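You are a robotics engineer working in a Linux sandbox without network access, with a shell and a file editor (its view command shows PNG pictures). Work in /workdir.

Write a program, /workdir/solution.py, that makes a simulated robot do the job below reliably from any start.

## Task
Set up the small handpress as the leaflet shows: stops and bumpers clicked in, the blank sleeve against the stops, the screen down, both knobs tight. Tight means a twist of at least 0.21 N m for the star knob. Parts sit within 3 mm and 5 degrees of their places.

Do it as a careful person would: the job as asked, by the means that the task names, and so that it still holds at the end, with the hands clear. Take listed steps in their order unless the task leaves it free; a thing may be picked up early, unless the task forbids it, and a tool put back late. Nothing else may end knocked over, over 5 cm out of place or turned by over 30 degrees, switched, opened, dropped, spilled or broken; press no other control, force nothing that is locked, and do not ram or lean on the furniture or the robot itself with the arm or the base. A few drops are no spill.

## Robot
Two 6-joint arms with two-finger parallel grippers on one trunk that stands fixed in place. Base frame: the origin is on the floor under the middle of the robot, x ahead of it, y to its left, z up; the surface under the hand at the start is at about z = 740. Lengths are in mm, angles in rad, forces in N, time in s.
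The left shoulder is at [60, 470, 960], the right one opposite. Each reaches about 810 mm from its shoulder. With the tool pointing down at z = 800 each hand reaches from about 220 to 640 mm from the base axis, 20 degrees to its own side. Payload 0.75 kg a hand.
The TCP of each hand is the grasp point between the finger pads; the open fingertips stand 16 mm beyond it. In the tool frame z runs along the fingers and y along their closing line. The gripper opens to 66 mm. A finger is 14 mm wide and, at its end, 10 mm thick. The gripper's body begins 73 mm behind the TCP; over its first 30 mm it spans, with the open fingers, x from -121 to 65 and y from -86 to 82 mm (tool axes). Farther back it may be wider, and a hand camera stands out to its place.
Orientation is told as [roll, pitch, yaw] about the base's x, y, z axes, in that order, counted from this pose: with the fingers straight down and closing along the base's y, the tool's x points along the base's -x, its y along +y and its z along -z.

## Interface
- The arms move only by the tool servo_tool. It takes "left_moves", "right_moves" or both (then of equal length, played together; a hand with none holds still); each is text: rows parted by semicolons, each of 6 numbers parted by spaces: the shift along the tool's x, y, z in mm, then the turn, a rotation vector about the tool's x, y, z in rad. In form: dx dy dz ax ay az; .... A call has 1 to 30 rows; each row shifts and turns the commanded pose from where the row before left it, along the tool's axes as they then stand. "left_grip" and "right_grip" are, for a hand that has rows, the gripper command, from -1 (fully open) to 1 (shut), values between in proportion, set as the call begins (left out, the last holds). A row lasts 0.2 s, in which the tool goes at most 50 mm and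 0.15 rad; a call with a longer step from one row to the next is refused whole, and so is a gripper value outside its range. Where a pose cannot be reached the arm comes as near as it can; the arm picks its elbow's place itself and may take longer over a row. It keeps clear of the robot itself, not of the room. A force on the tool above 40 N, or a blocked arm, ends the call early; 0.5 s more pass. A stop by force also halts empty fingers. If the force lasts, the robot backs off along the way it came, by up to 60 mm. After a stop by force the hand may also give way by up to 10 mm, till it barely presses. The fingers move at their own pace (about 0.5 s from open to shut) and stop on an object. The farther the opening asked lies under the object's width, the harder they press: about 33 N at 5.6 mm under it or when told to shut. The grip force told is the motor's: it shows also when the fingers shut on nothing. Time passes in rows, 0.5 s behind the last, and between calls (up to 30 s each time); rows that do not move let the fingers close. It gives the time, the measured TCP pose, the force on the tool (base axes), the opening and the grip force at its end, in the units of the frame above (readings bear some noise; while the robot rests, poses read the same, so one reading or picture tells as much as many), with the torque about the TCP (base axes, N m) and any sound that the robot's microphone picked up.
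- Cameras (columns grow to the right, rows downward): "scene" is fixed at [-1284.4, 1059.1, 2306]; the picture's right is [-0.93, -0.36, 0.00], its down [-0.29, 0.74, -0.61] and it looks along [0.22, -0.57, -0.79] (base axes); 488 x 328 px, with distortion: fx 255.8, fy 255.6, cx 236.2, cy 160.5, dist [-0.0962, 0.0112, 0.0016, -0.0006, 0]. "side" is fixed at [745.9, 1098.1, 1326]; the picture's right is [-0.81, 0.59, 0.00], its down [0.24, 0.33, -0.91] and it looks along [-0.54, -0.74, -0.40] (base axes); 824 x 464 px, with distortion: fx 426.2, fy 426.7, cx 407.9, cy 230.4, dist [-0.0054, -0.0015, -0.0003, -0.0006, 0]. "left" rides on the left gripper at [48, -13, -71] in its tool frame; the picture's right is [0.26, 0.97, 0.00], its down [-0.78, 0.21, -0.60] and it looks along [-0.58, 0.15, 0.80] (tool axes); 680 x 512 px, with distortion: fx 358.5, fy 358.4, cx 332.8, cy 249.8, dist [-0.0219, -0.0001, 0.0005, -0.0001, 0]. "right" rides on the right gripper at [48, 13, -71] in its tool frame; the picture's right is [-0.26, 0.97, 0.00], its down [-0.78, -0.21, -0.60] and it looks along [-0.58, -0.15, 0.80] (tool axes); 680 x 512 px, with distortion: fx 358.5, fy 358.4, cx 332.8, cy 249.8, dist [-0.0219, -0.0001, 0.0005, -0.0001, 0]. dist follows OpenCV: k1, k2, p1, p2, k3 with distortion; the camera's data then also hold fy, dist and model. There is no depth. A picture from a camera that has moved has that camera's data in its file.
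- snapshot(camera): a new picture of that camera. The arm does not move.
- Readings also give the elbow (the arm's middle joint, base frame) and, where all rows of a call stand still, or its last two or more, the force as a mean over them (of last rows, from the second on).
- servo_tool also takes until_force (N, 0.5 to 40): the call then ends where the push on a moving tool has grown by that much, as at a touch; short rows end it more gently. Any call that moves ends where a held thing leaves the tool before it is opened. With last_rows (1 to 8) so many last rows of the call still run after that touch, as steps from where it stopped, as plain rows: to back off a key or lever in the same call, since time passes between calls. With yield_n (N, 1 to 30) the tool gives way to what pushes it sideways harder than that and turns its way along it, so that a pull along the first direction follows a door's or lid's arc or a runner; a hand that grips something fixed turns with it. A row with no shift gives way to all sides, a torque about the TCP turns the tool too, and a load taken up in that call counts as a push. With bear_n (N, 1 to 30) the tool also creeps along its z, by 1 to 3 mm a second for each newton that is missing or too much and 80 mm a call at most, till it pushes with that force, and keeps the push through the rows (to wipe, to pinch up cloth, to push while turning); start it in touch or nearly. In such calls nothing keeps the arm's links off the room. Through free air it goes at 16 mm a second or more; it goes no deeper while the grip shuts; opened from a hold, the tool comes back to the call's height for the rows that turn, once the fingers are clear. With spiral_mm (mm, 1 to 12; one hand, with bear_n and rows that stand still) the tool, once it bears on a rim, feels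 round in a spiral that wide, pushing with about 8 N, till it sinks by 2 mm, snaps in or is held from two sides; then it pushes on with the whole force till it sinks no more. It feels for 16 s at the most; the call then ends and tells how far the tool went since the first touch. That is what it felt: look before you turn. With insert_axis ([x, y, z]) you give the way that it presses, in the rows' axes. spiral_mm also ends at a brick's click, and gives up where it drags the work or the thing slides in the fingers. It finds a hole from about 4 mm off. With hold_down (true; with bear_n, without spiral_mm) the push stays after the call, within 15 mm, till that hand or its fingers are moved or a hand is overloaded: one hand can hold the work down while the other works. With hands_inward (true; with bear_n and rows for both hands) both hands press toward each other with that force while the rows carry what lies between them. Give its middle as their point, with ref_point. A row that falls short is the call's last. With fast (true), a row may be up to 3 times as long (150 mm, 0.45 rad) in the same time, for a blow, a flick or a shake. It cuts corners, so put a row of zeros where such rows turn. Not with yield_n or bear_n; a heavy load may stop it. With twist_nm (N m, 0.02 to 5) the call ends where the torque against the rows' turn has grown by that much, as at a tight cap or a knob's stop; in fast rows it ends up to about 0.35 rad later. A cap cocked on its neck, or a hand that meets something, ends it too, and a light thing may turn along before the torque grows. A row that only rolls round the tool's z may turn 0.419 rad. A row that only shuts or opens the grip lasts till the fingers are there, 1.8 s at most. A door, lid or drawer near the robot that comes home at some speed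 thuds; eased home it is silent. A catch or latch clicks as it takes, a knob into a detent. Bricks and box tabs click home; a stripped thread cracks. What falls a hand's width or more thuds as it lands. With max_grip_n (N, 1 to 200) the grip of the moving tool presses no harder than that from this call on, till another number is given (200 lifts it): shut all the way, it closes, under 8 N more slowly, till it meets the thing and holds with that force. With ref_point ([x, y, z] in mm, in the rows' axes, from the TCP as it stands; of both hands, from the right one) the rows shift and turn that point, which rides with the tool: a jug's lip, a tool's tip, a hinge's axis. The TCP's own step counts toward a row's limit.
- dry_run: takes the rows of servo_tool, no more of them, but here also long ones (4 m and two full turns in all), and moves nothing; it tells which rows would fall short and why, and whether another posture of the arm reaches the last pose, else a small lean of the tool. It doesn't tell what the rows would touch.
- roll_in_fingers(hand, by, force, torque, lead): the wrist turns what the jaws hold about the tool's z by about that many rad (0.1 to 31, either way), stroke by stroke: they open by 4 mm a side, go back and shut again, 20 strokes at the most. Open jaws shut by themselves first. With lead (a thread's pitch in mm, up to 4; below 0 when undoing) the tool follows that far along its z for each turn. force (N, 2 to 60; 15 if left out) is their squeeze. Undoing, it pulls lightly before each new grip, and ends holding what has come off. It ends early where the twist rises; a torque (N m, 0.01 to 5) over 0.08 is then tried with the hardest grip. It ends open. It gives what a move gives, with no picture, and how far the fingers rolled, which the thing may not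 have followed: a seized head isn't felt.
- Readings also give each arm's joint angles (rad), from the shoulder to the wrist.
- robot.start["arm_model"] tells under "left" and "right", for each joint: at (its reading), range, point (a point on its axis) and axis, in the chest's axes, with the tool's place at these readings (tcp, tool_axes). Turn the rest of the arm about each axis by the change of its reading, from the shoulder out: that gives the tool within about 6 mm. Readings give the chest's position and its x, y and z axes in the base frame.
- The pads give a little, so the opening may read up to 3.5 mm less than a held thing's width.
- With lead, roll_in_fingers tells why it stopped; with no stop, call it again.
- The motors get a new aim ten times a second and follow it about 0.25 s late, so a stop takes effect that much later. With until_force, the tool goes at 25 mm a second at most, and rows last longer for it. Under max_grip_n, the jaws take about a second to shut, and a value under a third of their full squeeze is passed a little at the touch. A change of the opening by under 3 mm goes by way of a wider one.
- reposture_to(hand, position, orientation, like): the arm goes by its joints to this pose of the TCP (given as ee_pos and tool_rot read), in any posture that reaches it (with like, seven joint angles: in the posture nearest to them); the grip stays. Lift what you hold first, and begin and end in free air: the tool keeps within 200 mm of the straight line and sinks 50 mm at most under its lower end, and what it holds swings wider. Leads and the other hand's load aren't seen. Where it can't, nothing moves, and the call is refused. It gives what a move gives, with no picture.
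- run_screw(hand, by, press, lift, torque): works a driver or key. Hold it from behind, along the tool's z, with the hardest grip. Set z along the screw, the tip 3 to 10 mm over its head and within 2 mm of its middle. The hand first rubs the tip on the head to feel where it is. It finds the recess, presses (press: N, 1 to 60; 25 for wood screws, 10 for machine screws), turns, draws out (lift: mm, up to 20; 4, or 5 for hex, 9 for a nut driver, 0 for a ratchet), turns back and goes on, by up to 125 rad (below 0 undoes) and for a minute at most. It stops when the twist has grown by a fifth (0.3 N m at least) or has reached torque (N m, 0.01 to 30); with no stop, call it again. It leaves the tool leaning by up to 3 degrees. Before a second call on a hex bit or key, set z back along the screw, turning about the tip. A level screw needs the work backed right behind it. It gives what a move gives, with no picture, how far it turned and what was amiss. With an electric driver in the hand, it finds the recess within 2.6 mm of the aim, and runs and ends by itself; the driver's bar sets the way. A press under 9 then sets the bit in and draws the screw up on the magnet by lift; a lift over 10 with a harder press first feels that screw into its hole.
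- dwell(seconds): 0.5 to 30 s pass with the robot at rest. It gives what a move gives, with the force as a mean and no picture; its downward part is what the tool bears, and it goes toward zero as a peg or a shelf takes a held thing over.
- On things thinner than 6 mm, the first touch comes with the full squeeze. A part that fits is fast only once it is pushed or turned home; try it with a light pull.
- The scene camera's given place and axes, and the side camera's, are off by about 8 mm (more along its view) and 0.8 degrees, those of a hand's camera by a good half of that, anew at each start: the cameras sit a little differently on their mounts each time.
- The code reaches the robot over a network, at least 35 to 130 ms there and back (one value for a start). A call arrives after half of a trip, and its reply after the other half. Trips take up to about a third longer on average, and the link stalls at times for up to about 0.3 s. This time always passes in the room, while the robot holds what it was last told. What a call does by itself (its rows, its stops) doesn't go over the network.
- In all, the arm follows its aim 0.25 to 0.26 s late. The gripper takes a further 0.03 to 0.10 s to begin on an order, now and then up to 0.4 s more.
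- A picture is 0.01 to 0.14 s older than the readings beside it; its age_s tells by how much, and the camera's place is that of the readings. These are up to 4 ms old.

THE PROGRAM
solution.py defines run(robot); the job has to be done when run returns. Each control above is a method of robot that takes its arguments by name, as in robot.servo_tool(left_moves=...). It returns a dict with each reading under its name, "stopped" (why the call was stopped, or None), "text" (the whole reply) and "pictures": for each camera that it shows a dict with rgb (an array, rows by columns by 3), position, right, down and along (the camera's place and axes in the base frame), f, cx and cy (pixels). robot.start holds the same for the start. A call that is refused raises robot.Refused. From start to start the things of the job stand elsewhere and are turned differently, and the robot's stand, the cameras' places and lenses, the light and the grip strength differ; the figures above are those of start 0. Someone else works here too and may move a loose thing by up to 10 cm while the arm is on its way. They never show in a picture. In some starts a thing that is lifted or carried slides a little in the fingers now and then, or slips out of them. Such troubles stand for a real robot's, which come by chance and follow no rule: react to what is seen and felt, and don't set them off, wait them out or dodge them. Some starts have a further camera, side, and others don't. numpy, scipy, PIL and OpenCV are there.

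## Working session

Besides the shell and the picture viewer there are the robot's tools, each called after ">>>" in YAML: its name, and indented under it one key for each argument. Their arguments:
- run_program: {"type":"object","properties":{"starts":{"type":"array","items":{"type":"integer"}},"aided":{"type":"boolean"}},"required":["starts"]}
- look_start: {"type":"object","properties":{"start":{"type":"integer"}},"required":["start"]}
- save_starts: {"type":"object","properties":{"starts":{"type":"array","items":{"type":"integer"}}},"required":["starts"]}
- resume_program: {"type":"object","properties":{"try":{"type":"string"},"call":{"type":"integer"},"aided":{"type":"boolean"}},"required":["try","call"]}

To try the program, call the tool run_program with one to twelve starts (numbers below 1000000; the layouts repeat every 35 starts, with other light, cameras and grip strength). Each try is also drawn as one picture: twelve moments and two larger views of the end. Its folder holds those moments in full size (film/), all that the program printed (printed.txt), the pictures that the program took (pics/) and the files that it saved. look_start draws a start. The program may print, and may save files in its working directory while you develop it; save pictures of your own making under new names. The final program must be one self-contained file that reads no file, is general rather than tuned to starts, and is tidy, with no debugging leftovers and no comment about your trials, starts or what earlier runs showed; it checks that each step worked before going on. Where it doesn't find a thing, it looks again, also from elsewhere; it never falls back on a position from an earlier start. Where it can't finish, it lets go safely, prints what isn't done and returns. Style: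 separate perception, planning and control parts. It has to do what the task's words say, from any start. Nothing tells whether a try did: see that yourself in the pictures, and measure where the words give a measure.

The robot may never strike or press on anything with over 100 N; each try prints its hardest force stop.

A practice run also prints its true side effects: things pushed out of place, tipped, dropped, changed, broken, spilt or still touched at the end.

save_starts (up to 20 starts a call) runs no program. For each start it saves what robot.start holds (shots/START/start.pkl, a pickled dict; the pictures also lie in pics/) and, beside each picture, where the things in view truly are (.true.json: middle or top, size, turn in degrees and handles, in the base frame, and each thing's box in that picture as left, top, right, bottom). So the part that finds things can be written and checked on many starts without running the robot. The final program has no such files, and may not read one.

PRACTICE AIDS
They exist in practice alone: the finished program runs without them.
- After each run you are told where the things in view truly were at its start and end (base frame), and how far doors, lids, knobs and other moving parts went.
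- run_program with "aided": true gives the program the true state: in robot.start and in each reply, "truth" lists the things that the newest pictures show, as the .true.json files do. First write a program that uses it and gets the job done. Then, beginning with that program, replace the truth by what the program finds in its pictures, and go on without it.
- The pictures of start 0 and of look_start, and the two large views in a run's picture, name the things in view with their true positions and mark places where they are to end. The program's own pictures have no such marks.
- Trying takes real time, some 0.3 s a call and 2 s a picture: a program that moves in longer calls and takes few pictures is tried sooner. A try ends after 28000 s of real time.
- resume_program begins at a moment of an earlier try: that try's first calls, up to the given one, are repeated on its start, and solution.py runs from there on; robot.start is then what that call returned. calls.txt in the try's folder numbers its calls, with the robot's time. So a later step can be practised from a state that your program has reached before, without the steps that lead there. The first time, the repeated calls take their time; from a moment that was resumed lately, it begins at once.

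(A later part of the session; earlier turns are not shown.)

```bash
cd /workdir && cat src/40_planning.py src/50_control.py src/52_moves.py
```

```text
# ----------------------------------------------------------------------------
# Planning: room for the hands, and grasps
# ----------------------------------------------------------------------------

def skin(solid, step):
    """Points along the lines between the corners of a solid."""
    points = np.concatenate([np.linspace(a, b, int(np.linalg.norm(b - a) / step) + 2)
                             for a, b in itertools.combinations(solid.corners, 2)])
    points = points[solid.distance(points) > -0.1]
    return points[np.unique(np.round(points / (0.7 * step)), axis=0, return_index=True)[1]]


FINGER_SKIN = np.concatenate([FINGER[0].corners, skin(FINGER[0], 3), skin(FINGER[1], 8), skin(FINGER[2], 14)])
BODY_SKIN = np.concatenate([skin(solid, 18) for solid in BODY])


def hand_points(*openings):
    """Points on a hand, in the tool's frame, with the fingers at each of the openings."""
    return np.concatenate([BODY_SKIN] + [(FINGER_SKIN + Y * opening / 2) * [1, side, 1]
                                         for opening in openings for side in (1, -1)])


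def hand_gap(A, B):
    """How far two open hands, given by their tool poses, stay from each other."""
    points = hand_points(FULL_OPENING)[::3]
    return cKDTree(carry(A, points)).query(carry(B, points))[0].min()


class Ground:
    """A map of the heights of all that stands on the table, in cells of a millimetre."""

    CORNER, SIZE = np.array([120, -800]), (780, 1600)
    MARGINS = (0, 1, 3, 6, 12)

    def __init__(self, things):
        heights = np.full(self.SIZE, TABLE, np.float32)
        for thing in things:
            for solid in thing.shape.solids:
                corners = carry(thing.pose, solid.corners)[:, :2] - self.CORNER
                low = np.clip(np.floor(corners.min(0)).astype(int), 0, self.SIZE)
                high = np.clip(np.ceil(corners.max(0)).astype(int) + 1, 0, self.SIZE)
                window = heights[low[0]:high[0], low[1]:high[1]]
                normals = solid.normals @ thing.pose[:3, :3].T
                cells = np.moveaxis(np.indices(window.shape), 0, -1) + low + self.CORNER
                left = solid.limits + normals @ thing.place - cells @ normals[:, :2].T
                up = normals[:, 2] > -1e-6
                top = (left[..., up] / np.maximum(normals[up, 2], 1e-6)).min(-1)
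                bottom = (left[..., ~up] / normals[~up, 2]).max(-1)
                window[...] = np.where(top >= bottom, np.maximum(window, top), window)
        self.maps = [cv2.dilate(heights, np.ones((2 * m + 1, 2 * m + 1), np.uint8)) for m in self.MARGINS]

    def heights(self, points, margin=0):
        cells = np.clip(np.round(points[..., :2] - self.CORNER).astype(int), 0, np.subtract(self.SIZE, 1))
        return self.maps[self.MARGINS.index(margin)][cells[..., 0], cells[..., 1]]

    def headroom(self, points, margin=0):
        """How high the points stay over everything within a margin around them."""
        return (points[..., 2] - self.heights(points, margin)).min()


PAD = np.array([[2.7 + u * (5 + 0.33 * up), 0, 17.1 + 0.5 * u - up]
                for up in np.arange(0, 24, 0.5) for u in np.linspace(-1, 1, 11)])


class Grasp:
    """A pose of the tool in a thing's frame, with the width between the pads there."""

    def __init__(self, spot, heading, tilt, width, tip, cost=0.0, below=False):
        """The pads close on a spot, across the heading; their tips reach down to z = tip.

        From below, the hand comes from the thing's underside and tip is the height that they reach up to.
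        """
        axes = tool_axes(heading, tilt)
        flip = rot(X * np.pi) if below else np.eye(3)
        spot, tip = flip @ np.asarray(spot, float), -tip if below else tip
        pad = PAD @ axes.T
        lift = tip - pad[:, 2].min()
        touch = pad[pad[:, 2] + lift < max(2 * spot[2] - tip, tip + 3)].mean(0)
        self.tool = pose(R=flip) @ pose(np.r_[spot[:2] - touch[:2], lift], axes)
        self.width, self.tilt = width, tilt
        self.cost = cost + 0.6 * tilt ** 2

    def points(self, spare):
        return hand_points(self.width, min(self.width + 2 * spare, FULL_OPENING))


def grasps_for(kind):
    """The ways to hold a thing; those that its symmetry adds are left out."""
    tilts = np.arange(-35, 56, 5) * DEG
    half, quarter = np.pi, np.pi / 2
    if kind is PLATEN:
        return [Grasp((0, 0, 5), 0, tilt, 50, 2) for tilt in tilts]
    if kind is SLEEVE:
        return [Grasp((0, 0, 1), 0, tilt, 44, -2.5 - abs(tilt)) for tilt in tilts]
    if kind in (STOP, BUMPER):
        return [Grasp((0, 0, 1.5), 0, tilt, 22 if kind is STOP else 20, tip, cost)
                for tilt in tilts for tip, cost in ((-2, 0), (0, 0.7))]
    if kind is SCREEN:
        return [Grasp((0, y, 12), heading, tilt, 22, 4) for y in (-69, 69) for heading in (0, half) for tilt in tilts]
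    if kind is JAW:
        return ([Grasp((x, 0, 4.5), heading, tilt, 42, 1.2, abs(x - 3) / 15)
                 for x in (-5, 3, 11) for heading in (0, half) for tilt in tilts]
                + [Grasp((3.1, 0, 4.5), heading, tilt, 36.3, 1.5, 0.3)
                   for heading in (quarter, -quarter) for tilt in tilts])
    if kind is KNOB:
        return [Grasp((0, 0, 17), 0, tilt, 29.5, 10) for tilt in tilts]
    return [Grasp((x, 0, 62), 0, tilt, 18, 52, abs(x) / 40) for x in (-25, 0, 25) for tilt in tilts]


def strain(arm, tools):
    """How awkward poses are for an arm; infinite where it cannot reach them or rise from them."""
    q, allowed = arm.reach(tools)
    allowed = allowed & arm.reach(pose(20 * Z) @ tools)[1]
    q = np.moveaxis(q, -1, 0)
    cost = (0.2 / (q[2] - 0.45)) ** 2 + (0.25 / q[4]) ** 2 + (q[3] / 1.8) ** 4 + (q[5] / 2.8) ** 4
    return np.where(allowed, cost, np.inf)


def crowding(ground, T, points, drop=0.0):
    """How tight a pose is for a hand, raised by up to drop to clear the ground. Returns the cost and the rise."""
    points = carry(T, points)
    rise = max(0.7 - ground.headroom(points), 0.0)
    if rise > drop:
        return np.inf, 0.0
    points = points + rise * Z
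    room = ground.headroom(points[:len(BODY_SKIN)], 6)
    if room < 3:
        return np.inf, 0.0
    near = sum(price for margin, price in ((1, 2.0), (3, 0.7), (6, 0.2)) if ground.headroom(points, margin) < 0)
    return near + 4 / room + 0.1 * rise, rise


class Hold:
    """An arm at a thing in a given pose: the grasp, the room around the pads, and the cost."""

    def __init__(self, arm, grasp, T, spare, rise, cost):
        self.arm, self.grasp, self.pose, self.spare, self.rise, self.cost = arm, grasp, T, spare, rise, cost

    @property
    def tool(self):
        return self.pose @ self.grasp.tool

    @property
    def opening(self):
        return min(self.grasp.width + 2 * self.spare, FULL_OPENING)


def best_hold(arm, grasp, poses, ground, drop=0.0):
    """The easiest of the poses at which an arm can take or leave a thing with a grasp; None if there is none."""
    costs, best = strain(arm, np.array(poses) @ grasp.tool), None
    for k in np.argsort(costs):
        for spare, price in ((15, 0), (10, 0.2), (6.5, 0.6), (4, 1.3), (2.5, 2.5)):
            if costs[k] + price >= (best.cost if best else np.inf):
                break
            tight, rise = crowding(ground, poses[k] @ grasp.tool, grasp.points(spare), drop)
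            if costs[k] + price + tight < (best.cost if best else np.inf):
                best = Hold(arm, grasp, poses[k], spare, rise, costs[k] + price + tight)
    return best


def holds_at(choices, poses, ground, drop=0.0):
    """The best hold at one of the poses, for each pair of an arm and a grasp that has one."""
    holds = {(arm, grasp): best_hold(arm, grasp, poses, ground, drop) for arm, grasp in choices}
    return {choice: hold for choice, hold in holds.items() if hold}


def cheapest_leg(takes, leaves, weight=1.0):
    """The cost and the two holds of the best way to take and leave a thing with one grasp."""
    legs = [(take.cost + weight * leaves[choice].cost + take.grasp.cost, take, leaves[choice])
            for choice, take in takes.items() if choice in leaves]
    return min(legs, key=lambda leg: leg[0], default=(np.inf, None, None))


def plan_route(takes, leaves, stages, ground, detour):
    """The first leg of the best way from the takes to the leaves, straight or by way of a stage.

    Each stage is a list of poses that look alike. Returns the leg's two holds and whether it ends at a stage.
    """
    best = (*cheapest_leg(takes, leaves, 1.5), False)
    least = min((hold.cost for hold in takes.values()), default=np.inf) + 1.5 * min(
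        (hold.cost for hold in leaves.values()), default=np.inf)
    for stage in stages:
        if least + detour >= best[0]:
            break
        onward = cheapest_leg(holds_at(leaves, stage, ground), leaves, 1.5)[0]
        if onward + detour < best[0]:
            cost, take, leave = cheapest_leg(takes, holds_at(takes, stage, ground, 1.0))
            if cost + onward + detour < best[0]:
                best = (cost + onward + detour, take, leave, True)
    return best
# ----------------------------------------------------------------------------
# Control: the arms
# ----------------------------------------------------------------------------

SUBSETS = np.array(list(itertools.product((0.0, 1.0), repeat=6))[1:])


class Arm:
    """What an arm reads, and where its motors were last told to go."""

    JERK = np.array([1.4, 2.2, 2.8, 2.8, 2.8, 2.4]) * 1e-3  # scatter of where a joint comes to rest
    SAG = np.array([0, -9, 4, 0, -5, 0]) * 1e-3             # aim less angle, in the middle of the play
    STIFFNESS = np.array([100, 350, 350, 25, 60, 20]) * 1e3  # N mm per rad

    def __init__(self, name, start):
        self.name = name
        self.side = 1 if name == "left" else -1
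        self.chain = Chain(start["arm_model"][name], np.array(start["chest position"]))
        self.read(start)
        self.eye = Eye(self.chain, start["pictures"][name], self.q)
        self.told_mount = self.eye.mount
        self.aim = self.q.copy()
        self.play = np.array([1.2, 14, 7.5, 4, 4, 4]) * 1e-3    # lag of a joint behind its aim, from friction
        self.sag = self.SAG.copy()
        self.lean = np.zeros(6)     # the side of the play on which each joint is
        self.held, self.grasp = None, None

    def refined(self, q, told):
        """The joint readings, made finer by a reading of the tool's pose."""
        weight = np.array([10, 10, 10, 2000, 2000, 2000.0])
        rows = self.chain.jacobian(q, told[:3, 3]) * weight[:, None]
        miss = twist_between(self.chain.forward(q), told) * weight
        return q + np.linalg.solve(rows.T @ rows + np.eye(6) * 2e5, rows.T @ miss)

    def read(self, reply):
        axes = Rotation.from_euler("xyz", reply[self.name + "_tool_rot"]).as_matrix() @ DOWN
        q = np.array(reply[self.name + "_joint angles"])[Chain.JOINTS]
        self.q = self.refined(q, pose(reply[self.name + "_ee_pos"], axes))
        self.opening = reply[self.name + "_gripper_width"]
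        self.squeeze = reply[self.name + "_finger_force"]
        self.force = np.array(reply.get(self.name + "_mean force", reply[self.name + "_wrist_force"]))
        self.torque = np.array(reply[self.name + "_ft_torque"])

    @property
    def tool(self):
        return self.eye.tool(self.q)

    def reach(self, T, margin=0.0):
        """The joint readings at which the tool truly has a pose, and whether they are allowed."""
        q = self.chain.solve(T) - self.eye.offsets
        low = np.maximum(self.chain.low + 0.05, [-4, -4, 0.56, -4, 0.15, -4]) + margin
        return q, np.all((q > low) & (q < self.chain.high - 0.05 - margin), -1)

    def solve(self, T, margin=0.0):
        q, allowed = self.reach(T, margin)
        return q if allowed else None

    def aims(self, path):
        """Aims that lead the joints along a path in spite of their friction."""
        aims, before = [], self.q
        for q in path:
            self.lean = np.where(np.abs(q - before) > 3e-4, np.sign(q - before), self.lean)
            aims.append(q + self.sag + self.lean * self.play)
            before = q
        return aims

    def rates(self, point):
        """Shift of a point of the tool, and the tool's turn, per joint."""
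        return self.chain.jacobian(self.q + self.eye.offsets, carry(self.tool, point))

    def load(self, force, point):
        """How far the aims must lie beyond the joints for a point of the tool to exert a force."""
        return force @ self.rates(point)[:3] / self.STIFFNESS

    def trim(self, T, point, lever, height=1.0):
        """The joint steps that bring a point of the tool nearest to where it is at pose T, and the error now.

        Joints move in little jerks, so those with a long lever are spared for small errors.
        Turns count at the given lever, errors along the shoulder's arc with the weight height.
        """
        rows, weight = self.rates(point), np.diag([1, 1, 1, lever, lever, lever])
        arc = unit(rows[:3, 1])
        weight[:3, :3] -= (1 - height) * np.outer(arc, arc)
        miss = weight @ np.r_[carry(T, point) - carry(self.tool, point), twist_between(self.tool, T)[3:]]
        rows = weight @ rows * SUBSETS[:, None]
        steps = np.linalg.solve(rows.swapaxes(1, 2) @ rows + 300 * np.eye(6), (miss @ rows)[..., None])[..., 0]
        costs = (np.sum((np.einsum("nij,nj->ni", rows, steps) - miss) ** 2, 1)
                 + 0.6 * np.sum((rows * self.JERK) ** 2, (1, 2)) + 300 * np.sum(steps ** 2, 1))
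        return steps[costs.argmin()], np.linalg.norm(miss)

    def learn(self, before):
        """After a move through free air: where does the play lie now?"""
        lag = self.aim - self.q
        surprise = ((self.q - before) * self.lean > 0.002) * (lag - self.lean * self.play - self.sag)
        self.play = np.clip(self.play + 0.12 * self.lean * np.clip(surprise, -0.008, 0.008), 0, 0.03)
        sag = np.clip(self.sag + 0.3 * np.clip(surprise, -0.015, 0.015), lag - self.play - 0.007,
                      lag + self.play + 0.007)
        self.sag = np.clip(sag, self.SAG - 0.018, self.SAG + 0.018)


class Rig:
    """Both arms, and the calls that move them."""

    ROW_SHIFT, ROW_TURN, ROWS = 48.0, 0.145, 30

    def __init__(self, robot):
        self.robot = robot
        self.left, self.right = self.arms = [Arm(name, robot.start) for name in HANDS]
        self.sounds = []

    def other(self, arm):
        return self.right if arm is self.left else self.left

    def take_in(self, reply):
        for arm in self.arms:
            arm.read(reply)
            if arm.held:
                arm.held.pose = arm.tool @ arm.grasp
        self.reply = reply
        return reply["stopped"]

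    def send(self, aims, openings=None, **options):
        """Play joint aims, one list for each arm that moves. Returns why it stopped early, if it did."""
        arms = list(aims)
        steps = [[arm.aim for arm in arms]]
        for goals in zip(*aims.values()):
            starts = steps[-1]
            twists = np.array([twist_between(arm.chain.forward(a), arm.chain.forward(b))
                               for arm, a, b in zip(arms, starts, goals)])
            count = int(max(np.linalg.norm(twists[:, :3], axis=1).max() / self.ROW_SHIFT,
                            np.linalg.norm(twists[:, 3:], axis=1).max() / self.ROW_TURN) * 1.02) + 1
            steps += [[a + (b - a) * (i + 1) / count for a, b in zip(starts, goals)] for i in range(count)]
        for first in range(0, len(steps) - 1, self.ROWS):
            chunk, call = steps[first:first + self.ROWS + 1], dict(options)
            for k, arm in enumerate(arms):
                poses = [arm.chain.forward(step[k]) for step in chunk]
                rows = [inverse(a) @ b for a, b in zip(poses, poses[1:])]
                call[arm.name + "_moves"] = ";".join(
                    " ".join(f"{x:.6f}" for x in (*row[:3, 3], *rotvec(row))) for row in rows)
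                arm.aim = chunk[-1][k]
                if openings and arm in openings:
                    call[arm.name + "_grip"] = float(np.clip(1 - 2 * openings[arm] / FULL_OPENING, -1, 1))
            stopped = self.take_in(self.robot.servo_tool(**call))
            if stopped:
                for arm in arms:
                    arm.aim = arm.q.copy()
                return stopped
        return None

    def follow(self, paths, openings=None, rest=0, **options):
        """Move through free air along paths of joint readings."""
        length = max(map(len, paths.values())) + rest
        before = {arm: arm.q for arm in paths}
        aims = {arm: arm.aims(list(path) + [path[-1]] * (length - len(path))) for arm, path in paths.items()}
        stopped = self.send(aims, openings, **options)
        if not stopped:
            for arm in paths:
                arm.learn(before[arm])
        return stopped

    def nudge(self, arm, step):
        """Move joints by small steps. A step too small to overcome their sticking starts from farther back."""
        before, arm.lean = arm.q, np.sign(step)
        short = (step != 0) & (np.abs(step) < 1.5 * arm.JERK)
        goal = arm.q + step + arm.sag + arm.lean * arm.play
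        back = np.where(short, arm.q + arm.sag - arm.lean * (arm.play + 3 * arm.JERK), goal)
        self.send({arm: [back, back, goal] if short.any() else [goal]})
        arm.learn(before)

    def settle(self, arm, T, point=FINGERTIP, tolerance=0.8, lever=50.0, height=1.0, tries=5):
        """Correct the tool's pose till a point of it is where it belongs. Returns the error left."""
        for attempt in range(tries + 1):
            step, error = arm.trim(T, point, lever, height)
            if error < tolerance or attempt == tries:
                return error
            self.nudge(arm, step)

    def sweep(self, arm, goal, pace=1.0, start=None):
        """A straight path of the joints, in as few rows as the pace allows."""
        start = arm.q if start is None else start
        poses = [arm.chain.forward(q) for q in np.linspace(start, goal, 7)]
        twists = np.array([twist_between(a, b) for a, b in zip(poses, poses[1:])])
        rows = 6 * max(np.linalg.norm(twists[:, :3], axis=1).max() / self.ROW_SHIFT,
                       np.linalg.norm(twists[:, 3:], axis=1).max() / self.ROW_TURN)
        return list(np.linspace(start, goal, int(1.08 * rows / pace) + 2)[1:])

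    def look(self, arm):
        picture = self.robot.snapshot(camera=arm.name)["pictures"][arm.name]
        q = arm.refined(arm.q, camera_pose(picture) @ inverse(arm.told_mount))
        return View(arm.eye, picture, q, arm.opening)


# ----------------------------------------------------------------------------
# Control: moving about among the things
# ----------------------------------------------------------------------------

PARKED = np.array([0.0, -0.25, 2.05, 0.0, 1.35, 0.0])
SHOULDER = np.eye(6)[1]
WIGGLE = np.array([3, 0, 5, 5, 5, 0]) * 1e-3    # about as much as the joints' friction takes up


def blend(A, B, share):
    return nudged(A, share * twist_between(A, B))


class Mover:
    """Moves the hands among the things on the table."""

    def __init__(self, rig, things):
        self.rig, self.things = rig, things

    def ground(self, *without):
        held = [arm.held for arm in self.rig.arms]
        return Ground([thing for thing in self.things if thing not in without and thing not in held])

    @staticmethod
    def joints(arm, T):
        q = arm.solve(T, -0.1)
        if q is None:
            raise Failure(f"a pose is out of the {arm.name} arm's reach")
        return q

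    @staticmethod
    def above(arm, T, height):
        """Joints for a pose over T, drawn in toward the shoulder where the reach asks for that."""
        inward = unit((arm.chain.shoulder - T[:3, 3]) * [1, 1, 0])
        for back in (0, 5, 10, 20, 40, -20, -50):
            q = arm.solve(shifted(T, height * Z + back * inward), -0.1)
            if q is not None:
                return q
        raise Failure(f"the {arm.name} arm cannot rise from a pose")

    def straight(self, arm, A, B, step):
        twist = twist_between(A, B)
        count = int(max(np.linalg.norm(twist[:3]), 250 * np.linalg.norm(twist[3:])) / step) + 1
        return [self.joints(arm, blend(A, B, (i + 1) / count)) for i in range(count)]

    def run(self, arm, path, opening=None, rest=0):
        stopped = self.rig.follow({arm: path}, None if opening is None else {arm: opening}, rest)
        if stopped:
            raise Failure(f"the {arm.name} arm was {stopped}")

    def line(self, arm, T, step=12.0, opening=None, rest=0):
        """Go straight to a pose through free air; step is the way per row."""
        self.run(arm, self.straight(arm, arm.tool, T, step), opening, rest)

    def travel(self, arm, goal, opening=None, rest=0):
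        """Go to a pose: up, across and down, as high as the things on the way ask."""
        ground, start = self.ground(), arm.tool
        points = hand_points(arm.opening if opening is None else opening)[::2]
        if arm.held:
            points = np.r_[points, carry(arm.grasp, arm.held.shape.edges[:, 0])]
        pace = 0.6 if arm.held else 1.0
        for height in np.arange(min(start[2, 3], goal[2, 3]), 1150, 20):
            rise, fall = ([self.above(arm, T, h) for h in np.linspace(0, max(height - T[2, 3], 0), 1 + int(
                np.ceil(max(height - T[2, 3], 0) / (36 * pace))))] for T in (start, goal))
            across = self.rig.sweep(arm, fall[-1], pace, rise[-1])
            checked = [rise[-1], *across]
            checked += [(a + b) / 2 for a, b in zip(checked, across)]
            if all(ground.headroom(carry(arm.eye.tool(q), points), 12) > 18 for q in checked):
                return self.run(arm, rise[1:] + across + fall[-2::-1], opening, rest)
        raise Failure(f"the {arm.name} arm finds no free way")

    def park(self, arm):
        if np.abs(arm.q - PARKED).max() > 0.2:
            self.travel(arm, arm.eye.tool(PARKED))

    def push(self, arm, poses, **options):
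        """Aim at poses that may lie beyond a contact; the soft joints turn the excess into a force."""
        aims = [self.joints(arm, T) + arm.sag for T in poses]
        return self.rig.send({arm: aims}, **options)

    def grip(self, arm, opening, force=200):
        self.rig.send({arm: [arm.aim]}, {arm: opening}, max_grip_n=force)



    @staticmethod
    def swung(arm, T, point, height):
        """The pose from which the shoulder alone lowers a point of the tool by a height to where it is at T."""
        q = Mover.joints(arm, T)
        return arm.eye.tool(q - SHOULDER * height / np.linalg.norm((carry(T, point) - arm.chain.shoulder)[:2]))

    def lower(self, arm, point, way, force, wiggle=1.0):
        """Lower the tool by the shoulder, so that it does not stray, and bear down. Returns how far it sank."""
        start, load = carry(arm.tool, point), arm.load(-force * Z, point)
        still = arm.q + arm.sag + SHOULDER * arm.play
        down = SHOULDER * way / -arm.rates(point)[2, 1]
        aims = [still + share * down + share ** 2 * load for share in ((0.3, 0.7, 1) if way else (1,))]
        if wiggle:
            aims += [aims[-1] + wiggle * WIGGLE * [a, 0, b, -a, b, 0] for a, b in ((1, 0), (0, 1), (-1, 0), (0, -1), (0, 0))]
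        arm.lean = SHOULDER.copy()
        self.rig.send({arm: aims})
        return start[2] - carry(arm.tool, point)[2]

    def seek(self, arm, T, point, depth, force, capture, taps):
        """Tap round the place where a point of the tool touches at pose T, till it sinks in by a depth."""
        centre = carry(T, point)
        places = np.indices((41, 41)).reshape(2, -1).T * 0.25 - 5
        squared = np.sum(places ** 2, 1)
        belief = np.exp(-squared / 1.6) + 0.06 * np.exp(-squared / 9)

        def caught(offset):
            return np.exp(-(np.sum((places - offset[..., None, :]) ** 2, -1) / capture ** 2) ** 2)

        catches, surface, drift = caught(places), centre[2], np.zeros(2)
        for tap in range(taps):
            chances = catches @ belief
            goal = shifted(T, np.r_[places[chances.argmax()] - drift, surface - centre[2]])
            for attempt in range(8):
                self.rig.nudge(arm, arm.trim(self.swung(arm, goal, point, 5.0), point, 40.0, 0.3)[0]
                               if attempt or not tap else -SHOULDER * 5 / -arm.rates(point)[2, 1])
                here, arc = carry(arm.tool, point), arm.rates(point)[:3, 1]
                landing = (here + arc * (surface - here[2]) / arc[2] - centre)[:2]
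                if caught(landing + drift) @ belief > (0.65 - 0.06 * attempt) * chances.max():
                    break
            sank = self.lower(arm, point, max(here[2] - surface, 0.1), force)
            trace = [carry(arm.tool, point) - centre]
            while sank > 0.3 and carry(arm.tool, point)[2] > centre[2] - depth:
                sank = self.lower(arm, point, 0, force)
                trace.append(carry(arm.tool, point) - centre)
            here = carry(arm.tool, point)
            log("  tap", tap, attempt, places[chances.argmax()], landing, *trace, arm.force)
            if here[2] <= centre[2] - depth:
                return True
            belief = belief * (1 - 0.8 * caught((here - centre)[:2]))
            drift += 0.3 * (np.clip((here - centre)[:2] - landing, -2, 2) - drift)
            surface += 0.5 * (here[2] - surface)
        return False
```

```bash
cd /workdir && cat exp/harness.py exp/lab.py exp/t15.py build.sh tr.sh exp/dev.py exp/lay.py exp/pl2.py
```

```text
import pickle, sys, types, time, traceback
np.set_printoptions(precision=2,suppress=True,linewidth=200)
class _P(pickle.Pickler):
    def persistent_id(s,o):
        if isinstance(o,_Proxy): return 'robot'
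        if isinstance(o,type) and globals().get(o.__name__) is o and o.__module__==Failure.__module__: return 'g:'+o.__name__
        if isinstance(o,Kind): return 'g:'+[k for k,v in globals().items() if v is o and k.isupper()][0]
    def reducer_override(s,o):
        if type(o).__module__==Failure.__module__ and not isinstance(o,(type,types.FunctionType,BaseException,tuple)):
            return (object.__new__,(type(o),),o.__dict__)
        return NotImplemented
class _U(pickle.Unpickler):
    robot=None
    def persistent_load(s,k): return s.robot if k=='robot' else globals()[k[2:]]
def dump(o,f):
    with open(f,'wb') as h: _P(h).dump(o)
def undump(f,robot=None):
    with open(f,'rb') as h: u=_U(h); u.robot=robot; return u.load()
class _Proxy:
    def __init__(s,robot): s._r=robot; s.n=0; s.start=robot.start; s.Refused=robot.Refused; s.truth={}; s.t=0; s.note(robot.start)
    def note(s,r):
        s.t=r.get('t',s.t)
        if r.get('truth'):
            s.last=r['truth']
            for t in r['truth']: s.truth[(t['name'],tuple(t['centre']))]=t
    def __getattr__(s,k):
        def f(**a):
            s.n+=1; r=getattr(s._r,k)(**a); s.note(r); return r
        return f
_LOG=[None]
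def log(*a):
    if _LOG[0] is None: _LOG[0]=open('log.txt','w')
    print(*a,file=_LOG[0],flush=True)
SURVEY = [(0.68, 0.3, 1.39, 0.41, 1.45, 0.61), (0.68, 0.35, 1.57, 0.39, 0.89, 1.43),
          (-0.05, 0.51, 1.22, 0.62, 1.43, 1.24), (-0.33, 0.66, 0.98, 0.58, 1.94, 0.81),
          (0.14, 0.52, 1.08, 0.33, 1.93, 0.36), (-0.38, 0.34, 1.42, 0.09, 1.87, -0.72),
          (0.22, 0.11, 1.76, -0.51, 1.48, -1.45), (0.8, 0.25, 1.65, -0.63, 0.85, -1.57),
          (0.68, 0.6, 0.99, -0.58, 1.71, -0.51), (0.35, -0.1, 1.95, -0.3, 1.35, 0.2)]
def survey(rig):
    views=[]
    for q in np.array(SURVEY):
        rig.follow({arm: rig.sweep(arm, q) for arm in rig.arms}, rest=2)
        views += [rig.look(arm) for arm in rig.arms]
    return views
def truth_pose(t):
    c=np.array(t['centre']); R=rot(Z*t.get('yaw',0)*DEG); n=t['name']
    if n=='press bed': return BED,level(c[0],c[1],770,(t['yaw']+90)*DEG)
    if n=='glass platen': return PLATEN,level(c[0],c[1],c[2]-4.2,(t['yaw']+90)*DEG)
    if n=='sleeve screen': return SCREEN,level(c[0],c[1],c[2]-10,(t['yaw']+90)*DEG)
    if n=='screen board': return BOARD,level(c[0],c[1],748,(t['yaw']+90)*DEG)
    if n=='blank sleeve': return SLEEVE,level(c[0],c[1],c[2]-1.2,t['yaw']*DEG)
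    if n=='small squeegee': return SQUEEGEE,level(c[0],c[1],c[2]-36.3,t['yaw']*DEG)
    if n=='star knob': return KNOB,level(c[0],c[1],c[2]-11.2,t['yaw']*DEG)
    if n=='clamp jaw': return JAW,pose(c,R@rot(Z*90*DEG)@rot(-Y*t['tilt']*DEG))@pose((-3.2,0,0))
    if n in('register stop','screen bumper'): return (STOP if n[0]=='r' else BUMPER),pose(c,R@rot(X*t['tilt']*DEG))@pose((0,0,1.9 if n[0]=='r' else 1))
    return None,None

def truth_things(truth):
    out=[]
    for t in truth:
        k,T=truth_pose(t)
        if t['name']=='fittings board': k,T=TRAY,level(*t['centre'][:2],748,(t['yaw']+90)*DEG)
        if k is not None and not any(o.kind is k and gap(o.pose,T)<10 for o in out): out.append(Thing(k,T))
    return out
def seats(kind):
    if kind is PLATEN: return [level(*RECESS,-9)]
    if kind is STOP: return [level(*h,0) for h in STOP_HOLES]
    if kind is BUMPER: return [level(*h,0) for h in BUMPER_HOLES]
    if kind is SLEEVE: return [level(-10.5,25.5,0)]
    if kind is SCREEN: return [level(-5,25,6)]
    if kind is JAW: return [level(*h,26) for h in STUDS]
    if kind is KNOB: return [level(*h,39) for h in STUDS]
    return [level(*SLOT,0)]
_TR=[None]
def _traced(send):
    def f(rig,aims,*a,**k):
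        q0={arm:arm.q for arm in aims}; r=send(rig,aims,*a,**k)
        if _TR[0] is None: _TR[0]=open('trace.txt','w')
        for arm in aims:
            g=lambda v:' '.join('%6.1f'%x for x in v*1e3)
            print(getattr(rig.robot,'n',0),arm.name[0],'%2d'%len(aims[arm]),'q',' '.join('%5.2f'%x for x in arm.q),'| dq',g(arm.q-q0[arm]),'| lag',g(np.array(aims[arm][-1])-arm.q),'| sag',g(arm.sag),'| play',g(arm.play),'|',[l for l in rig.reply['text'].split('\n') if not l.startswith(('right','chest','left','t:'))],file=_TR[0],flush=True)
        return r
    return f
Rig.send=_traced(Rig.send)
class Lab:
    def __init__(s,robot):
        s.robot=robot; rig=s.rig=Rig(robot); views=survey(rig); dump((views,list(robot.truth.values())),'survey.pkl')
        for arm in rig.arms: arm.eye.seat([v for v in views if v.eye is arm.eye])
        B=Bundle(views,755); B.adjust([20,12,8,5,3,2,1,.7,.5,.5]); log('cal',len(B.spots),B.error)
        s.things=truth_things(robot.truth.values()); s.m=Mover(rig,s.things); s.bed=s.one(BED); T0=s.bed.pose
        s.bed.pose=fit_shape(BED.shape,T0,views,[6,6,6,.02,.02,.03],reaches=(12,8,6,4,2,2)); s.W=s.bed.pose@inverse(T0)
        if not s.all(TRAY): s.things.append(Thing(TRAY,s.one(SLEEVE).pose@pose((0,98,-10))))
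        for t in s.things:
            if t is not s.bed: t.pose=s.W@t.pose
        for t in s.things:
            if t is not s.bed: s.refit(t,views,[2,2,1,.01,.01,.02],(5,3,2))
        s.n=0
    def all(s,k): return [t for t in s.things if t.kind is k]
    def one(s,k): return s.all(k)[0]
    def others(s,t): return [(o.shape,o.pose) for o in s.things if o is not t and o.kind not in(TRAY,BOARD) and gap(o.pose,t.pose)<300 or o.kind is TRAY and o is not t and gap(o.pose,t.pose)<250]
    def refit(s,t,views,slack,reaches=(10,6,4,2,2),tag=''):
        T=fit_shape(t.shape,t.pose,views,slack,s.others(t),reaches); log(' fit',tag,t.kind.name,twist_between(t.pose,T)*[1,1,1,57,57,57],'%.2f %d'%agreement(t.shape,T,views,s.others(t))); t.pose=T
    def ck(s,name): dump(s,name+'.pkl'); log('CHECKPOINT',name,s.robot.n,s.robot.t); s.calls=s.robot.n
    def look(s,arm,name=None):
        v=s.rig.look(arm)
        if name:
            im=cv2.resize(v.rgb[:,:,::-1],None,fx=1.5,fy=1.5,interpolation=cv2.INTER_CUBIC)
            for t in s.things:
                if np.linalg.norm(t.place-v.origin)<450:
                    e=Edges(v,t.shape,t.pose,s.others(t))
                    if len(e.index):
                        for p,w in zip(e.pixels*1.5+.25,e.support()): cv2.circle(im,(int(round(p[0]*16)),int(round(p[1]*16))),14,(0,255,0) if w>.4 else (255,0,255),-1,cv2.LINE_AA,4)
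            s.n+=1; cv2.imwrite('o%02d_%s.png'%(s.n,name),im[::-1,::-1])
        return v
    def true(s,name):
        return [(t['centre'],t.get('yaw'),t.get('tilt')) for t in s.robot.last if name in t['name']]
    def rel(s,T): T=inverse(s.bed.pose)@T; return np.r_[T[:3,3],rotvec(T)/DEG]
    def view_pose(s,arm,p,dist,elev,az=0):
        hd=np.arctan2(*(p-arm.chain.shoulder)[1::-1])+az*DEG
        for d in range(dist,600,15):
            T=pose(p,tool_axes(hd,(54-elev)*DEG)); T=shifted(T,-(T@arm.eye.mount)[:3,2]*(d-87))
            o=s.rig.other(arm).tool
            if arm.solve(T) is not None and min(hand_gap(T,o),hand_gap(T,shifted(o,-40*Z)))>25: log('  view dist',d); return T
    def observe(s,arm,p,dist=260,elev=40,az=0): s.m.travel(arm,s.view_pose(arm,p,dist,elev,az),66,rest=1)
    def pull(s,dist=45):
        bed,m=s.bed,s.m; sg=np.sign(bed.pose[0,0]); start=bed.pose; p=carry(bed.pose,[-10-14*sg,-9,-5])
        arm=min(s.rig.arms,key=lambda a:np.linalg.norm(a.chain.shoulder-p)); m.park(s.rig.other(arm)); hd=np.arctan2(*(p-arm.chain.shoulder)[1::-1])
        T=min((pose(p,tool_axes(hd,t*DEG))@pose(-FINGERTIP) for t in range(0,45,5)),key=lambda T:strain(arm,T)+tilt_of(T@pose(R=DOWN))**2)
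        m.travel(arm,shifted(T,20*Z),0); s.rig.settle(arm,shifted(T,20*Z),tolerance=2); m.line(arm,T); off=np.zeros(3)
        for k in range(14):
            d=carry(arm.tool,FINGERTIP)-p; log(' pull',d,off,arm.force)
            if -d[0]>dist-1: break
            off+=np.array([-min(12,dist+d[0]+2),-1.3*d[1],-.5*d[2]]); m.push(arm,[shifted(T,off)]*2)
        d=carry(arm.tool,FINGERTIP)-p; bed.pose=shifted(start,[d[0]+3,0,0]); m.push(arm,[shifted(arm.tool,[4,0,0])]*2); m.line(arm,shifted(arm.tool,30*Z))
        V=[]
        for q,az in (([-60,0,0],-20),([60,25,0],15)):
            s.observe(arm,carry(bed.pose,q),230,60,az); V.append(s.look(arm))
        s.refit(bed,V,[8,8,.5,.002,.002,.08],(24,16,10,6,4,2,2)); log(s.true('bed'))
    def pick(s,t,hold,force=200,name=None):
        arm,m=hold.arm,s.m; m.park(s.rig.other(arm)); V=[]; S=inverse(t.pose)@hold.tool
        m.travel(arm,arm.eye.tool(m.above(arm,hold.tool,75)),66,rest=1); V.append(s.look(arm))
        m.line(arm,arm.eye.tool(m.above(arm,hold.tool,25)),20,rest=1); V.append(s.look(arm))
        s.refit(t,V,[3,3,1.5,.02,.02,.03 if t.kind.fold else .001]); T=t.pose@S
        m.line(arm,shifted(T,10*Z),opening=hold.opening); e1=s.rig.settle(arm,shifted(T,10*Z),tolerance=1.5,tries=2)
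        m.line(arm,T,6); e=s.rig.settle(arm,T,tolerance=1.0,tries=3); m.grip(arm,0,force)
        arm.held,arm.grasp=t,inverse(arm.tool)@t.pose; G=arm.grasp.copy(); G[1,3]=inverse(S)[1,3]; G=turned(G,np.cross(G[:3,:3]@S[:3,1],Y),FINGERTIP); arm.grasp=G
        log('picked',t.kind.name,arm.name,'tilt',hold.grasp.tilt/DEG,'err %.1f %.1f'%(e1,e),'open',arm.opening,arm.squeeze,twist_between(arm.tool,T)[:3])
        m.line(arm,arm.eye.tool(m.above(arm,arm.tool,30)),8,rest=1); s.inhand(arm,name)
    def inhand(s,arm,name=None,slack=(2,.3,2,.03,.05,.02)):
        t=arm.held; v=s.rig.look(arm); v.pose=arm.eye.mount
        G=fit_shape(t.shape,arm.grasp,[v],slack,reaches=(10,6,4,2,2)); log(' inhand',twist_between(arm.grasp,G)*[1,1,1,57,57,57],'%.2f %d'%agreement(t.shape,G,[v]),'open',arm.opening); arm.grasp=G; t.pose=arm.tool@G
        if name: s.look(arm,name)
    def release(s,arm,opening,rise=35):
        s.m.grip(arm,opening); arm.held=None; s.m.line(arm,arm.eye.tool(s.m.above(arm,arm.tool,rise)),10)
def resume(robot):
    robot=_Proxy(robot); L=undump(CK[0],robot); robot.n=int(CK[1]); return L
def press(L,arm,poses,**o):
    return L.rig.send({arm: arm.aims([L.m.joints(arm,T) for T in poses])},**o)
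def rep(L,arm,tag):
    log(tag,L.rel(arm.held.pose if arm.held else arm.tool@pose(FINGERTIP)),'F',arm.force,'open',arm.opening,'t %.0f'%L.robot.t,L.rig.reply['stopped'] or '',L.rig.reply.get('sounds') or L.rig.reply.get('sound') or '')
def resync(L,arm):
    q=arm.q+arm.sag; T=arm.chain.forward(q)
    L.rig.take_in(L.robot.reposture_to(hand=arm.name,position=T[:3,3].tolist(),orientation=Rotation.from_matrix(T[:3,:3]@DOWN).as_euler('xyz').tolist(),like=np.insert(arm.q,2,0).tolist())); arm.aim=q
def extra(L): return [l for l in L.rig.reply['text'].split('\n') if not l.startswith(('right','chest','left','t:'))]
def spiral(L,arm,n,mm,axis=-Z):
    L.rig.take_in(L.robot.servo_tool(**{arm.name+'_moves':'0 0 0 0 0 0;0 0 0 0 0 0'},bear_n=n,spiral_mm=mm,insert_axis=(axis@arm.tool[:3,:3]).tolist())); rep(L,arm,'spiral'); log(extra(L))
KP=np.array([100,350,350,25,60,20.])*1000
def bear(L,arm,poses,force,point,**o):
    path=[L.m.joints(arm,T) for T in poses]
    load=arm.chain.jacobian(path[-1]+arm.eye.offsets,carry(poses[-1],point))[:3].T@force/KP
    return L.rig.send({arm:[a+load for a in arm.aims(path)]},**o)
def swirl(T,radii,per=10,phase=0):
    return [shifted(T,r*np.array([np.cos(a),np.sin(a),0])) for r,a in zip(radii,phase+np.arange(len(radii))*2*np.pi/per)]
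def rub(L,arm,poses,force,drag,point,**o):
    path=[L.m.joints(arm,T) for T in poses]; J=arm.chain.jacobian(path[-1]+arm.eye.offsets,carry(poses[-1],point))[:3]
    P=np.array([carry(T,point) for T in poses]); way=unit(np.gradient(P,axis=0)); way[-2:]=0
    return L.rig.send({arm:[a+J.T@(force+drag*w)/KP for a,w in zip(arm.aims(path),way)]},**o)
def seek(L,arm,T,pt,depth,force=3,rounds=6,rng=np.random.default_rng(1)):
    """T: pose of the held thing at first touch; pt: point in its frame"""
    tip=carry(arm.grasp,pt); T0=T@inverse(arm.grasp); where=lambda: (carry(arm.tool,tip)-carry(T0,tip))@L.bed.pose[:3,:3]
    L.m.line(arm,shifted(T0,6*Z)); e=L.rig.settle(arm,shifted(T0,4*Z),tip,tolerance=.8,lever=40,tries=4); log('  hover',where(),'%.1f'%e)
    bear(L,arm,[shifted(T0,z*Z) for z in (2,0,-2)],-.6*force*Z,tip); log('  down',where(),arm.force)
    for n in range(rounds):
        z=where()[2]
        if z<-depth: return True
        c=np.zeros(3) if n<2 else 2*np.array([np.cos(n*2.1),np.sin(n*2.1),0])
        bear(L,arm,swirl(shifted(T0,c+(z-1)*Z),np.r_[np.linspace(.5,3,26),1.5,1,.5,0],phase=rng.uniform(0,7)),-force*Z,tip); s='  swirl %s %s'%(where(),arm.force)
        bear(L,arm,[shifted(arm.tool,-d*Z) for d in (1.5,3)],-.5*force*Z,tip); log(s,'push',where(),arm.force,extra(L))
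    return where()[2]<-depth
def both(L,arm,name,slack=(2,2,2,.03,.03,.02)):
    t=arm.held; V=[L.look(arm),L.look(L.rig.other(arm))]
    L.refit(t,V,slack,(6,4,2,2),name); arm.grasp=inverse(arm.tool)@t.pose; L.look(arm,name); L.look(L.rig.other(arm),name); return V
def stage_poses(kind):
    q=np.pi/2
    if kind in (PLATEN,SLEEVE): return [level(-60,-90,12)]
    if kind in (STOP,BUMPER): return [level(x,y,STEM) for x,y in ((-100,-35),(-55,-35),(40,-40),(-150,-80),(-120,95),(60,-90))]
    scr=seats(SCREEN)[0]
    if kind is KNOB: return [scr@level(x,y,20,a) for x,y in ((-149,0),(-149,-60),(-149,60),(144,0)) for a in (0,q/3)]+[level(x,-88,0,a) for x in (-150,50) for a in (0,q/3)]
    if kind is JAW: return [scr@level(x,y,20,a)@pose((-14,0,0)) for x,y,a in ((-138,0,0),(-160,0,2*q),(-100,58,-q),(-100,80,q),(-100,-58,q),(-100,-80,-q),(60,58,-q),(60,-58,q))]
    return []
DROP={'stop':4,'bumper':4,'jaw':2,'knob':0,'platen':0,'sleeve':0,'screen':0,'squeegee':0}
def route(arms,bed,t,goals,ground,detour=2.0):
    ch=list(itertools.product(arms,grasps_for(t.kind)))
    return plan_route(holds_at(ch,t.kind.twins(t.pose),ground),holds_at(ch,goals,ground,DROP[t.kind.name]),[t.kind.twins(bed@S) for S in stage_poses(t.kind)],ground,detour)
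def set_down(L,hold):
    arm=hold.arm; t=arm.held; G=lambda z: shifted(hold.pose,z*Z)@inverse(arm.grasp); tip=arm.grasp[:3,3]
    L.m.travel(arm,G(14)); e=L.rig.settle(arm,G(6),tip,tolerance=1,tries=3); bear(L,arm,[G(3),G(0),G(-2)],-1.5*Z,tip); log('  set',twist_between(hold.pose,t.pose)*[1,1,1,57,57,57],arm.force)
    L.release(arm,hold.opening); t.pose=level(*t.place[:2],hold.pose[2,3],yaw_of(t.pose))
def fetch(L,t,goals):
    for n in range(3):
        c,take,leave,staged=route(L.rig.arms,L.bed.pose,t,goals,L.m.ground(t),2+4*n); log('route',t.kind.name,'%.1f'%c,take.arm.name,staged,'tilt',take.grasp.tilt/DEG,take.grasp.width,L.rel(leave.pose))
        L.pick(t,take,name='held')
        if not staged: return leave
        set_down(L,leave)
def kn(L): return [x for x in L.true('knob') if x[0][2]>790]
def run(robot):
    L=resume(robot); rig=L.rig; m=L.m
    t=L.all(KNOB)[0]; S=seats(KNOB)[1]
    leave=fetch(L,t,STOP.twins(L.bed.pose@S)); arm=L.arm=leave.arm; o=rig.other(arm); L.hold=leave; L.goal=leave.pose
    m.travel(arm,shifted(L.goal,15*Z)@inverse(arm.grasp),rest=1); L.observe(o,carry(L.bed.pose@S,[0,0,5]),200,25); V=both(L,arm,'over',(1.5,1.5,1.5,.04,.04,.02)); m.park(o); L.ck('k')
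    G=lambda z: shifted(L.goal,(z-39)*Z)@inverse(arm.grasp); tip=arm.grasp[:3,3]
    m.line(arm,m.swung(arm,G(40),tip,9)); ok=m.seek(arm,G(40),tip,2.5,4,1.0,8); rep(L,arm,'seek %s'%ok); L.look(arm,'in'); log(kn(L),extra(L)); L.ck('l')
#!/bin/bash
cd /workdir
if [ -z "$1" ]; then cat src/*.py > solution.py; else cat src/*.py exp/harness.py exp/lab.py > solution.py; echo "CK=$(python3 -c "import sys;print(repr(sys.argv[1:]))" "${@:2}")" >> solution.py; cat $1 >> solution.py; fi
python3 -m py_compile solution.py && rm -rf __pycache__
cut -d'|' -f1-6 $1/trace.txt | awk '{printf "%s %s %2d q2 %s |",$1,$2,$3,$7; for(i=13;i<=18;i++) printf " %4.0f",$i; printf " | lag"; for(i=21;i<=26;i++) printf " %3.0f",$i; printf " | sag"; for(i=29;i<=34;i++) printf " %3.0f",$i; printf " | play"; for(i=37;i<=42;i++) printf " %2.0f",$i; for(i=44;i<=NF && i<56;i++) if($i!="[]") printf " %s",$i; print ""}'
import sys,pickle,glob
import numpy as np
for _f in sorted(glob.glob('/workdir/src/*.py'))+['/workdir/exp/harness.py','/workdir/exp/lab.py']: exec(compile(open(_f).read(),_f,'exec'))
exec(open('/workdir/exp/dev.py').read())
import json
def things(s):
    d={}
    for f in glob.glob(f'/workdir/shots/{s}/pics/*.true.json'):
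        for t in json.load(open(f))['things']: d[(t['name'],tuple(t['centre']))]=t
    return list(d.values())
if __name__=='__main__':
  for s in range(35):
    th=things(s); g=lambda n:[t for t in th if t['name']==n]
    b=g('press bed')[0]; T=level(*b['centre'][:2],770,(b['yaw']+90)*DEG)
    r=lambda p:'%d/%d'%tuple(np.hypot(*(carry(T,p)[:2]-[60,k*470])) for k in (1,-1))
    sc=g('sleeve screen')[0]; bo=g('screen board')
    print(s,b['centre'][:2],int(b['yaw']+90),'studs',r([139,73,0]),r([139,-23,0]),'far',r([75,58,0]),'mid',r([-10,25,0]),'slot',r([-60,-90,0]),'scr',[int(x) for x in sc['centre'][:2]],int(sc['yaw']),'pl',[[int(x) for x in t['centre'][:2]] for t in g('glass platen')],'sl',[[int(x) for x in t['centre'][:2]]+[int(t['yaw'])] for t in g('blank sleeve')],'sq',[[int(x) for x in t['centre'][:2]]+[int(t['yaw'])] for t in g('small squeegee')])
__name__='x'
exec(open('/workdir/exp/lay.py').read())
for s in map(int,sys.argv[1:]):
    th=truth_things(things(s)); st=pickle.load(open(f'/workdir/shots/{s}/start.pkl','rb')); A=[Arm(h,st) for h in HANDS]; t0=time.time()
    bed=[t for t in th if t.kind is BED][0]; bed.pose=shifted(bed.pose,[-46 if bed.place[0]>450 else 0,0,0]); out='%d %s:'%(s,bed.place[:2])
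    if not [t for t in th if t.kind is TRAY]: th.append(Thing(TRAY,[t for t in th if t.kind is SLEEVE][0].pose@pose((0,98,-10))))
    for kind in (PLATEN,STOP,BUMPER,SLEEVE,SCREEN,JAW,KNOB,SQUEEGEE):
        out+=' '+kind.name[:3]
        for t,S in zip([t for t in th if t.kind is kind],seats(kind)):
            if kind in(STOP,BUMPER) and tilt_of(t.pose)>2: out+=' flip'
            else:
                g=Ground([o for o in th if o is not t]); ch=list(itertools.product(A,grasps_for(kind)))
                tk=holds_at(ch,kind.twins(t.pose),g); lv=holds_at(ch,kind.twins(bed.pose@S) if kind is not KNOB else STOP.twins(bed.pose@S),g,DROP[kind.name])
                out+=' %d/%d'%(len(tk),len(lv))
                if not tk: out+='(%s t%.0f)'%(t.place.round(),tilt_of(t.pose)/DEG)
            t.pose=bed.pose@S
    print(out,'%.0fs'%(time.time()-t0),flush=True)
```

```bash
cd /workdir && bash tr.sh runs/029_start1 | head -40; cat runs/029_start1/log.txt | head -30
```

```text
146 l 14 q2 2.01 | -877 -1053 1030   44  456  -77 | lag  55  15  23  -6 -41  36 | sag  24  26 -29  -4  -5   6 | play  2 12  9  3  5  5
147 r 16 q2 1.86 | -612 -634 1113  884 -162 -2734 | lag   2  34 -140 -99 141 167 | sag -15 113 -336  62 265 -53 | play  0 10  6  3  4  0
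149 r  6 q2 2.12 |   14   92  263  103 -352 -117 | lag  -1 -38 -53 -198 118 228 | sag  -4   9 -14 -18  13  18 | play  0 10  6  2  5  0
151 r  2 q2 2.13 |    2    0   17   66  -40  -74 | lag   2 -52 -76 -234 127 266 | sag  -3 -22 -14 -18  13  18 | play  0  9  6  2  4  0
152 r  1 q2 2.18 |   -7   -3   47  164  -30 -195 | lag  -7 -69 -61 -270 100 315 | sag  -2 -27 -14 -18  13  18 | play  1  9  6  2  4  0
153 r  1 q2 2.22 |  -10   -6   42  170  -18 -175 | lag  -6 -77 -56 -320  69 362 | sag  -3 -27 -14 -18  13  18 | play  2 10  6  2  4  0
154 r 10 q2 2.12 |   28   34 -106 -286   28  354 | lag  -7 -33 -59 -258 126 251 | sag  -4 -27 -14 -18  13  18 | play  2 11  6  2  4  0
155 r  1 q2 2.15 |  -18   -6   34  122   -2 -164 | lag -15 -55 -48 -276  99 288 | sag  -5 -27 -14 -18  13  18 | play  1 10  6  3  5  1
156 r  1 q2 2.19 |  -10   -8   34  117  -13 -124 | lag -14 -57 -48 -300  76 311 | sag  -8 -27 -14 -18  13  18 | play  2 11  6  3  5  1
157 r  1 q2 2.22 |   -9   -8   36  131  -10 -137 | lag  -8 -60 -50 -340  48 355 | sag  -9 -27 -14 -18  13  18 | play  2 12  6  3  5  1
158 r  1 q2 2.23 |   -2    0    5    4  -14  -24 | lag  -6 -60 -55 -343  62 379 | sag  -8 -27 -14 -18  13  18 | play  2 13  6  3  5  1
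159 r  5 q2 2.28 |   -4  -52   57  204   25 -223 | lag  -6 -83 -62 -377  21 418 | sag  -8 -27 -14 -18  13  18 | play  2 13  6  3  5  1
163 r 44 q2 0.88 |  737  560 -1407 -2215  487 4338 | lag -15  39 -129  84 114 -117 | sag  -7 -27 -14 -18  13  18 | play  2 14  6  3  6  1
164 l 14 q2 1.75 |  967  548 -267 -121 -811  209 | lag  22  40 -22  -1 -30   2 | sag  18   9   7  -5 -23  18 | play  1 12 10  2  4  4
169 l 12 q2 2.03 | -959 -555  281  115  794 -190 | lag  45  11  30  -4 -48  27 | sag  18   9  -4  -4 -23  12 | play  1 13 11  1  4  3
170 r  2 q2 0.83 |   -4   44  -47   24   22  -50 | lag -11  46 -112  92 108 -99 | sag -10   9 -14  18  13 -18 | play  1 15  6  2  6  0
171 r  1 q2 0.91 |    0  -36   80  -35  -70   60 | lag -10  16 -94  98 103 -114 | sag -10   9 -14  18  13 -18 | play  1 16  6  3  6  1
172 r  1 q2 0.94 |    0  -10   26  -15  -24   18 | lag -10  20 -74  96  82 -102 | sag -10   9 -14  18  13 -18 | play  1 15  6  3  6  1
173 r  1 q2 0.96 |    0   -5   15  -14  -17   18 | lag -10  35 -78 106  88 -114 | sag -10   9 -14  18  13 -18 | play  1 15  6  3  6  1
174 r  1 q2 0.96 |   -0    0    3   -9   -6    1 | lag  -9  29 -67 109  82 -106 | sag -10   9 -14  18  13 -18 | play  1 15  6  3  6  1
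175 r  1 q2 0.96 |    2   -0    4  -15   -2   18 | lag  -6  32 -72 106  90 -112 | sag -10   9 -14  18  13 -18 | play  1 15  6  3  6  1
176 r  1 q2 0.99 |   -1  -11   24   -8  -22   22 | lag  -8  20 -82 120  94 -133 | sag  -9   9 -14  18  13 -18 | play  1 15  6  3  6  1
177 r  1 q2 0.99 |    1    1    1   -7   -0    1 | lag  -3  34 -75 108  94 -115 | sag  -9   9 -14  18  13 -18 | play  1 15  6  3  6  1
178 r  1 q2 0.99 |    1    1   -1   -5    1    1 | lag  -4  33 -73 111  92 -115 | sag  -9   9 -14  18  13 -18 | play  1 15  6  3  6  1
179 r  8 q2 1.02 |   -7   10   36 -100  -62  121 | lag  -2  23 -46 134  77 -140 | sag  -9   9 -14  18  13 -18 | play  1 15  6  3  6  1
route knob 1.0 right False tilt 25.0 29.5 [139. -23.  39.  -0.  -0.  45.]
 fit  knob [ 0.1   0.11  0.3  -0.27 -0.25 -0.18] 0.62 57
picked knob right tilt 25.0 err 18.4 18.6 open 31.2 33.2 [-7.52 -1.56  5.21]
 inhand [ 2.05 -0.09 -1.96  1.72  2.15 -1.55] 0.41 47 open 31.2
  view dist 335
 fit over knob [ 1.16 -0.28 -0.39  0.95 -0.22  0.08] 0.34 107
CHECKPOINT k 169 234.9
  tap 0 7 [0. 0.] [ 8.76 -1.43] [19.63 -4.59 -6.57] [ 0.3 -1.5 14.2]
seek True [158.72 -27.24  33.47   0.76 -13.47  44.68] F [ 0.3 -1.5 14.2] open 30.0 t 245  
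[([569.0, -74.0, 818.0], 61.0, 29)] []
CHECKPOINT l 180 244.6
```

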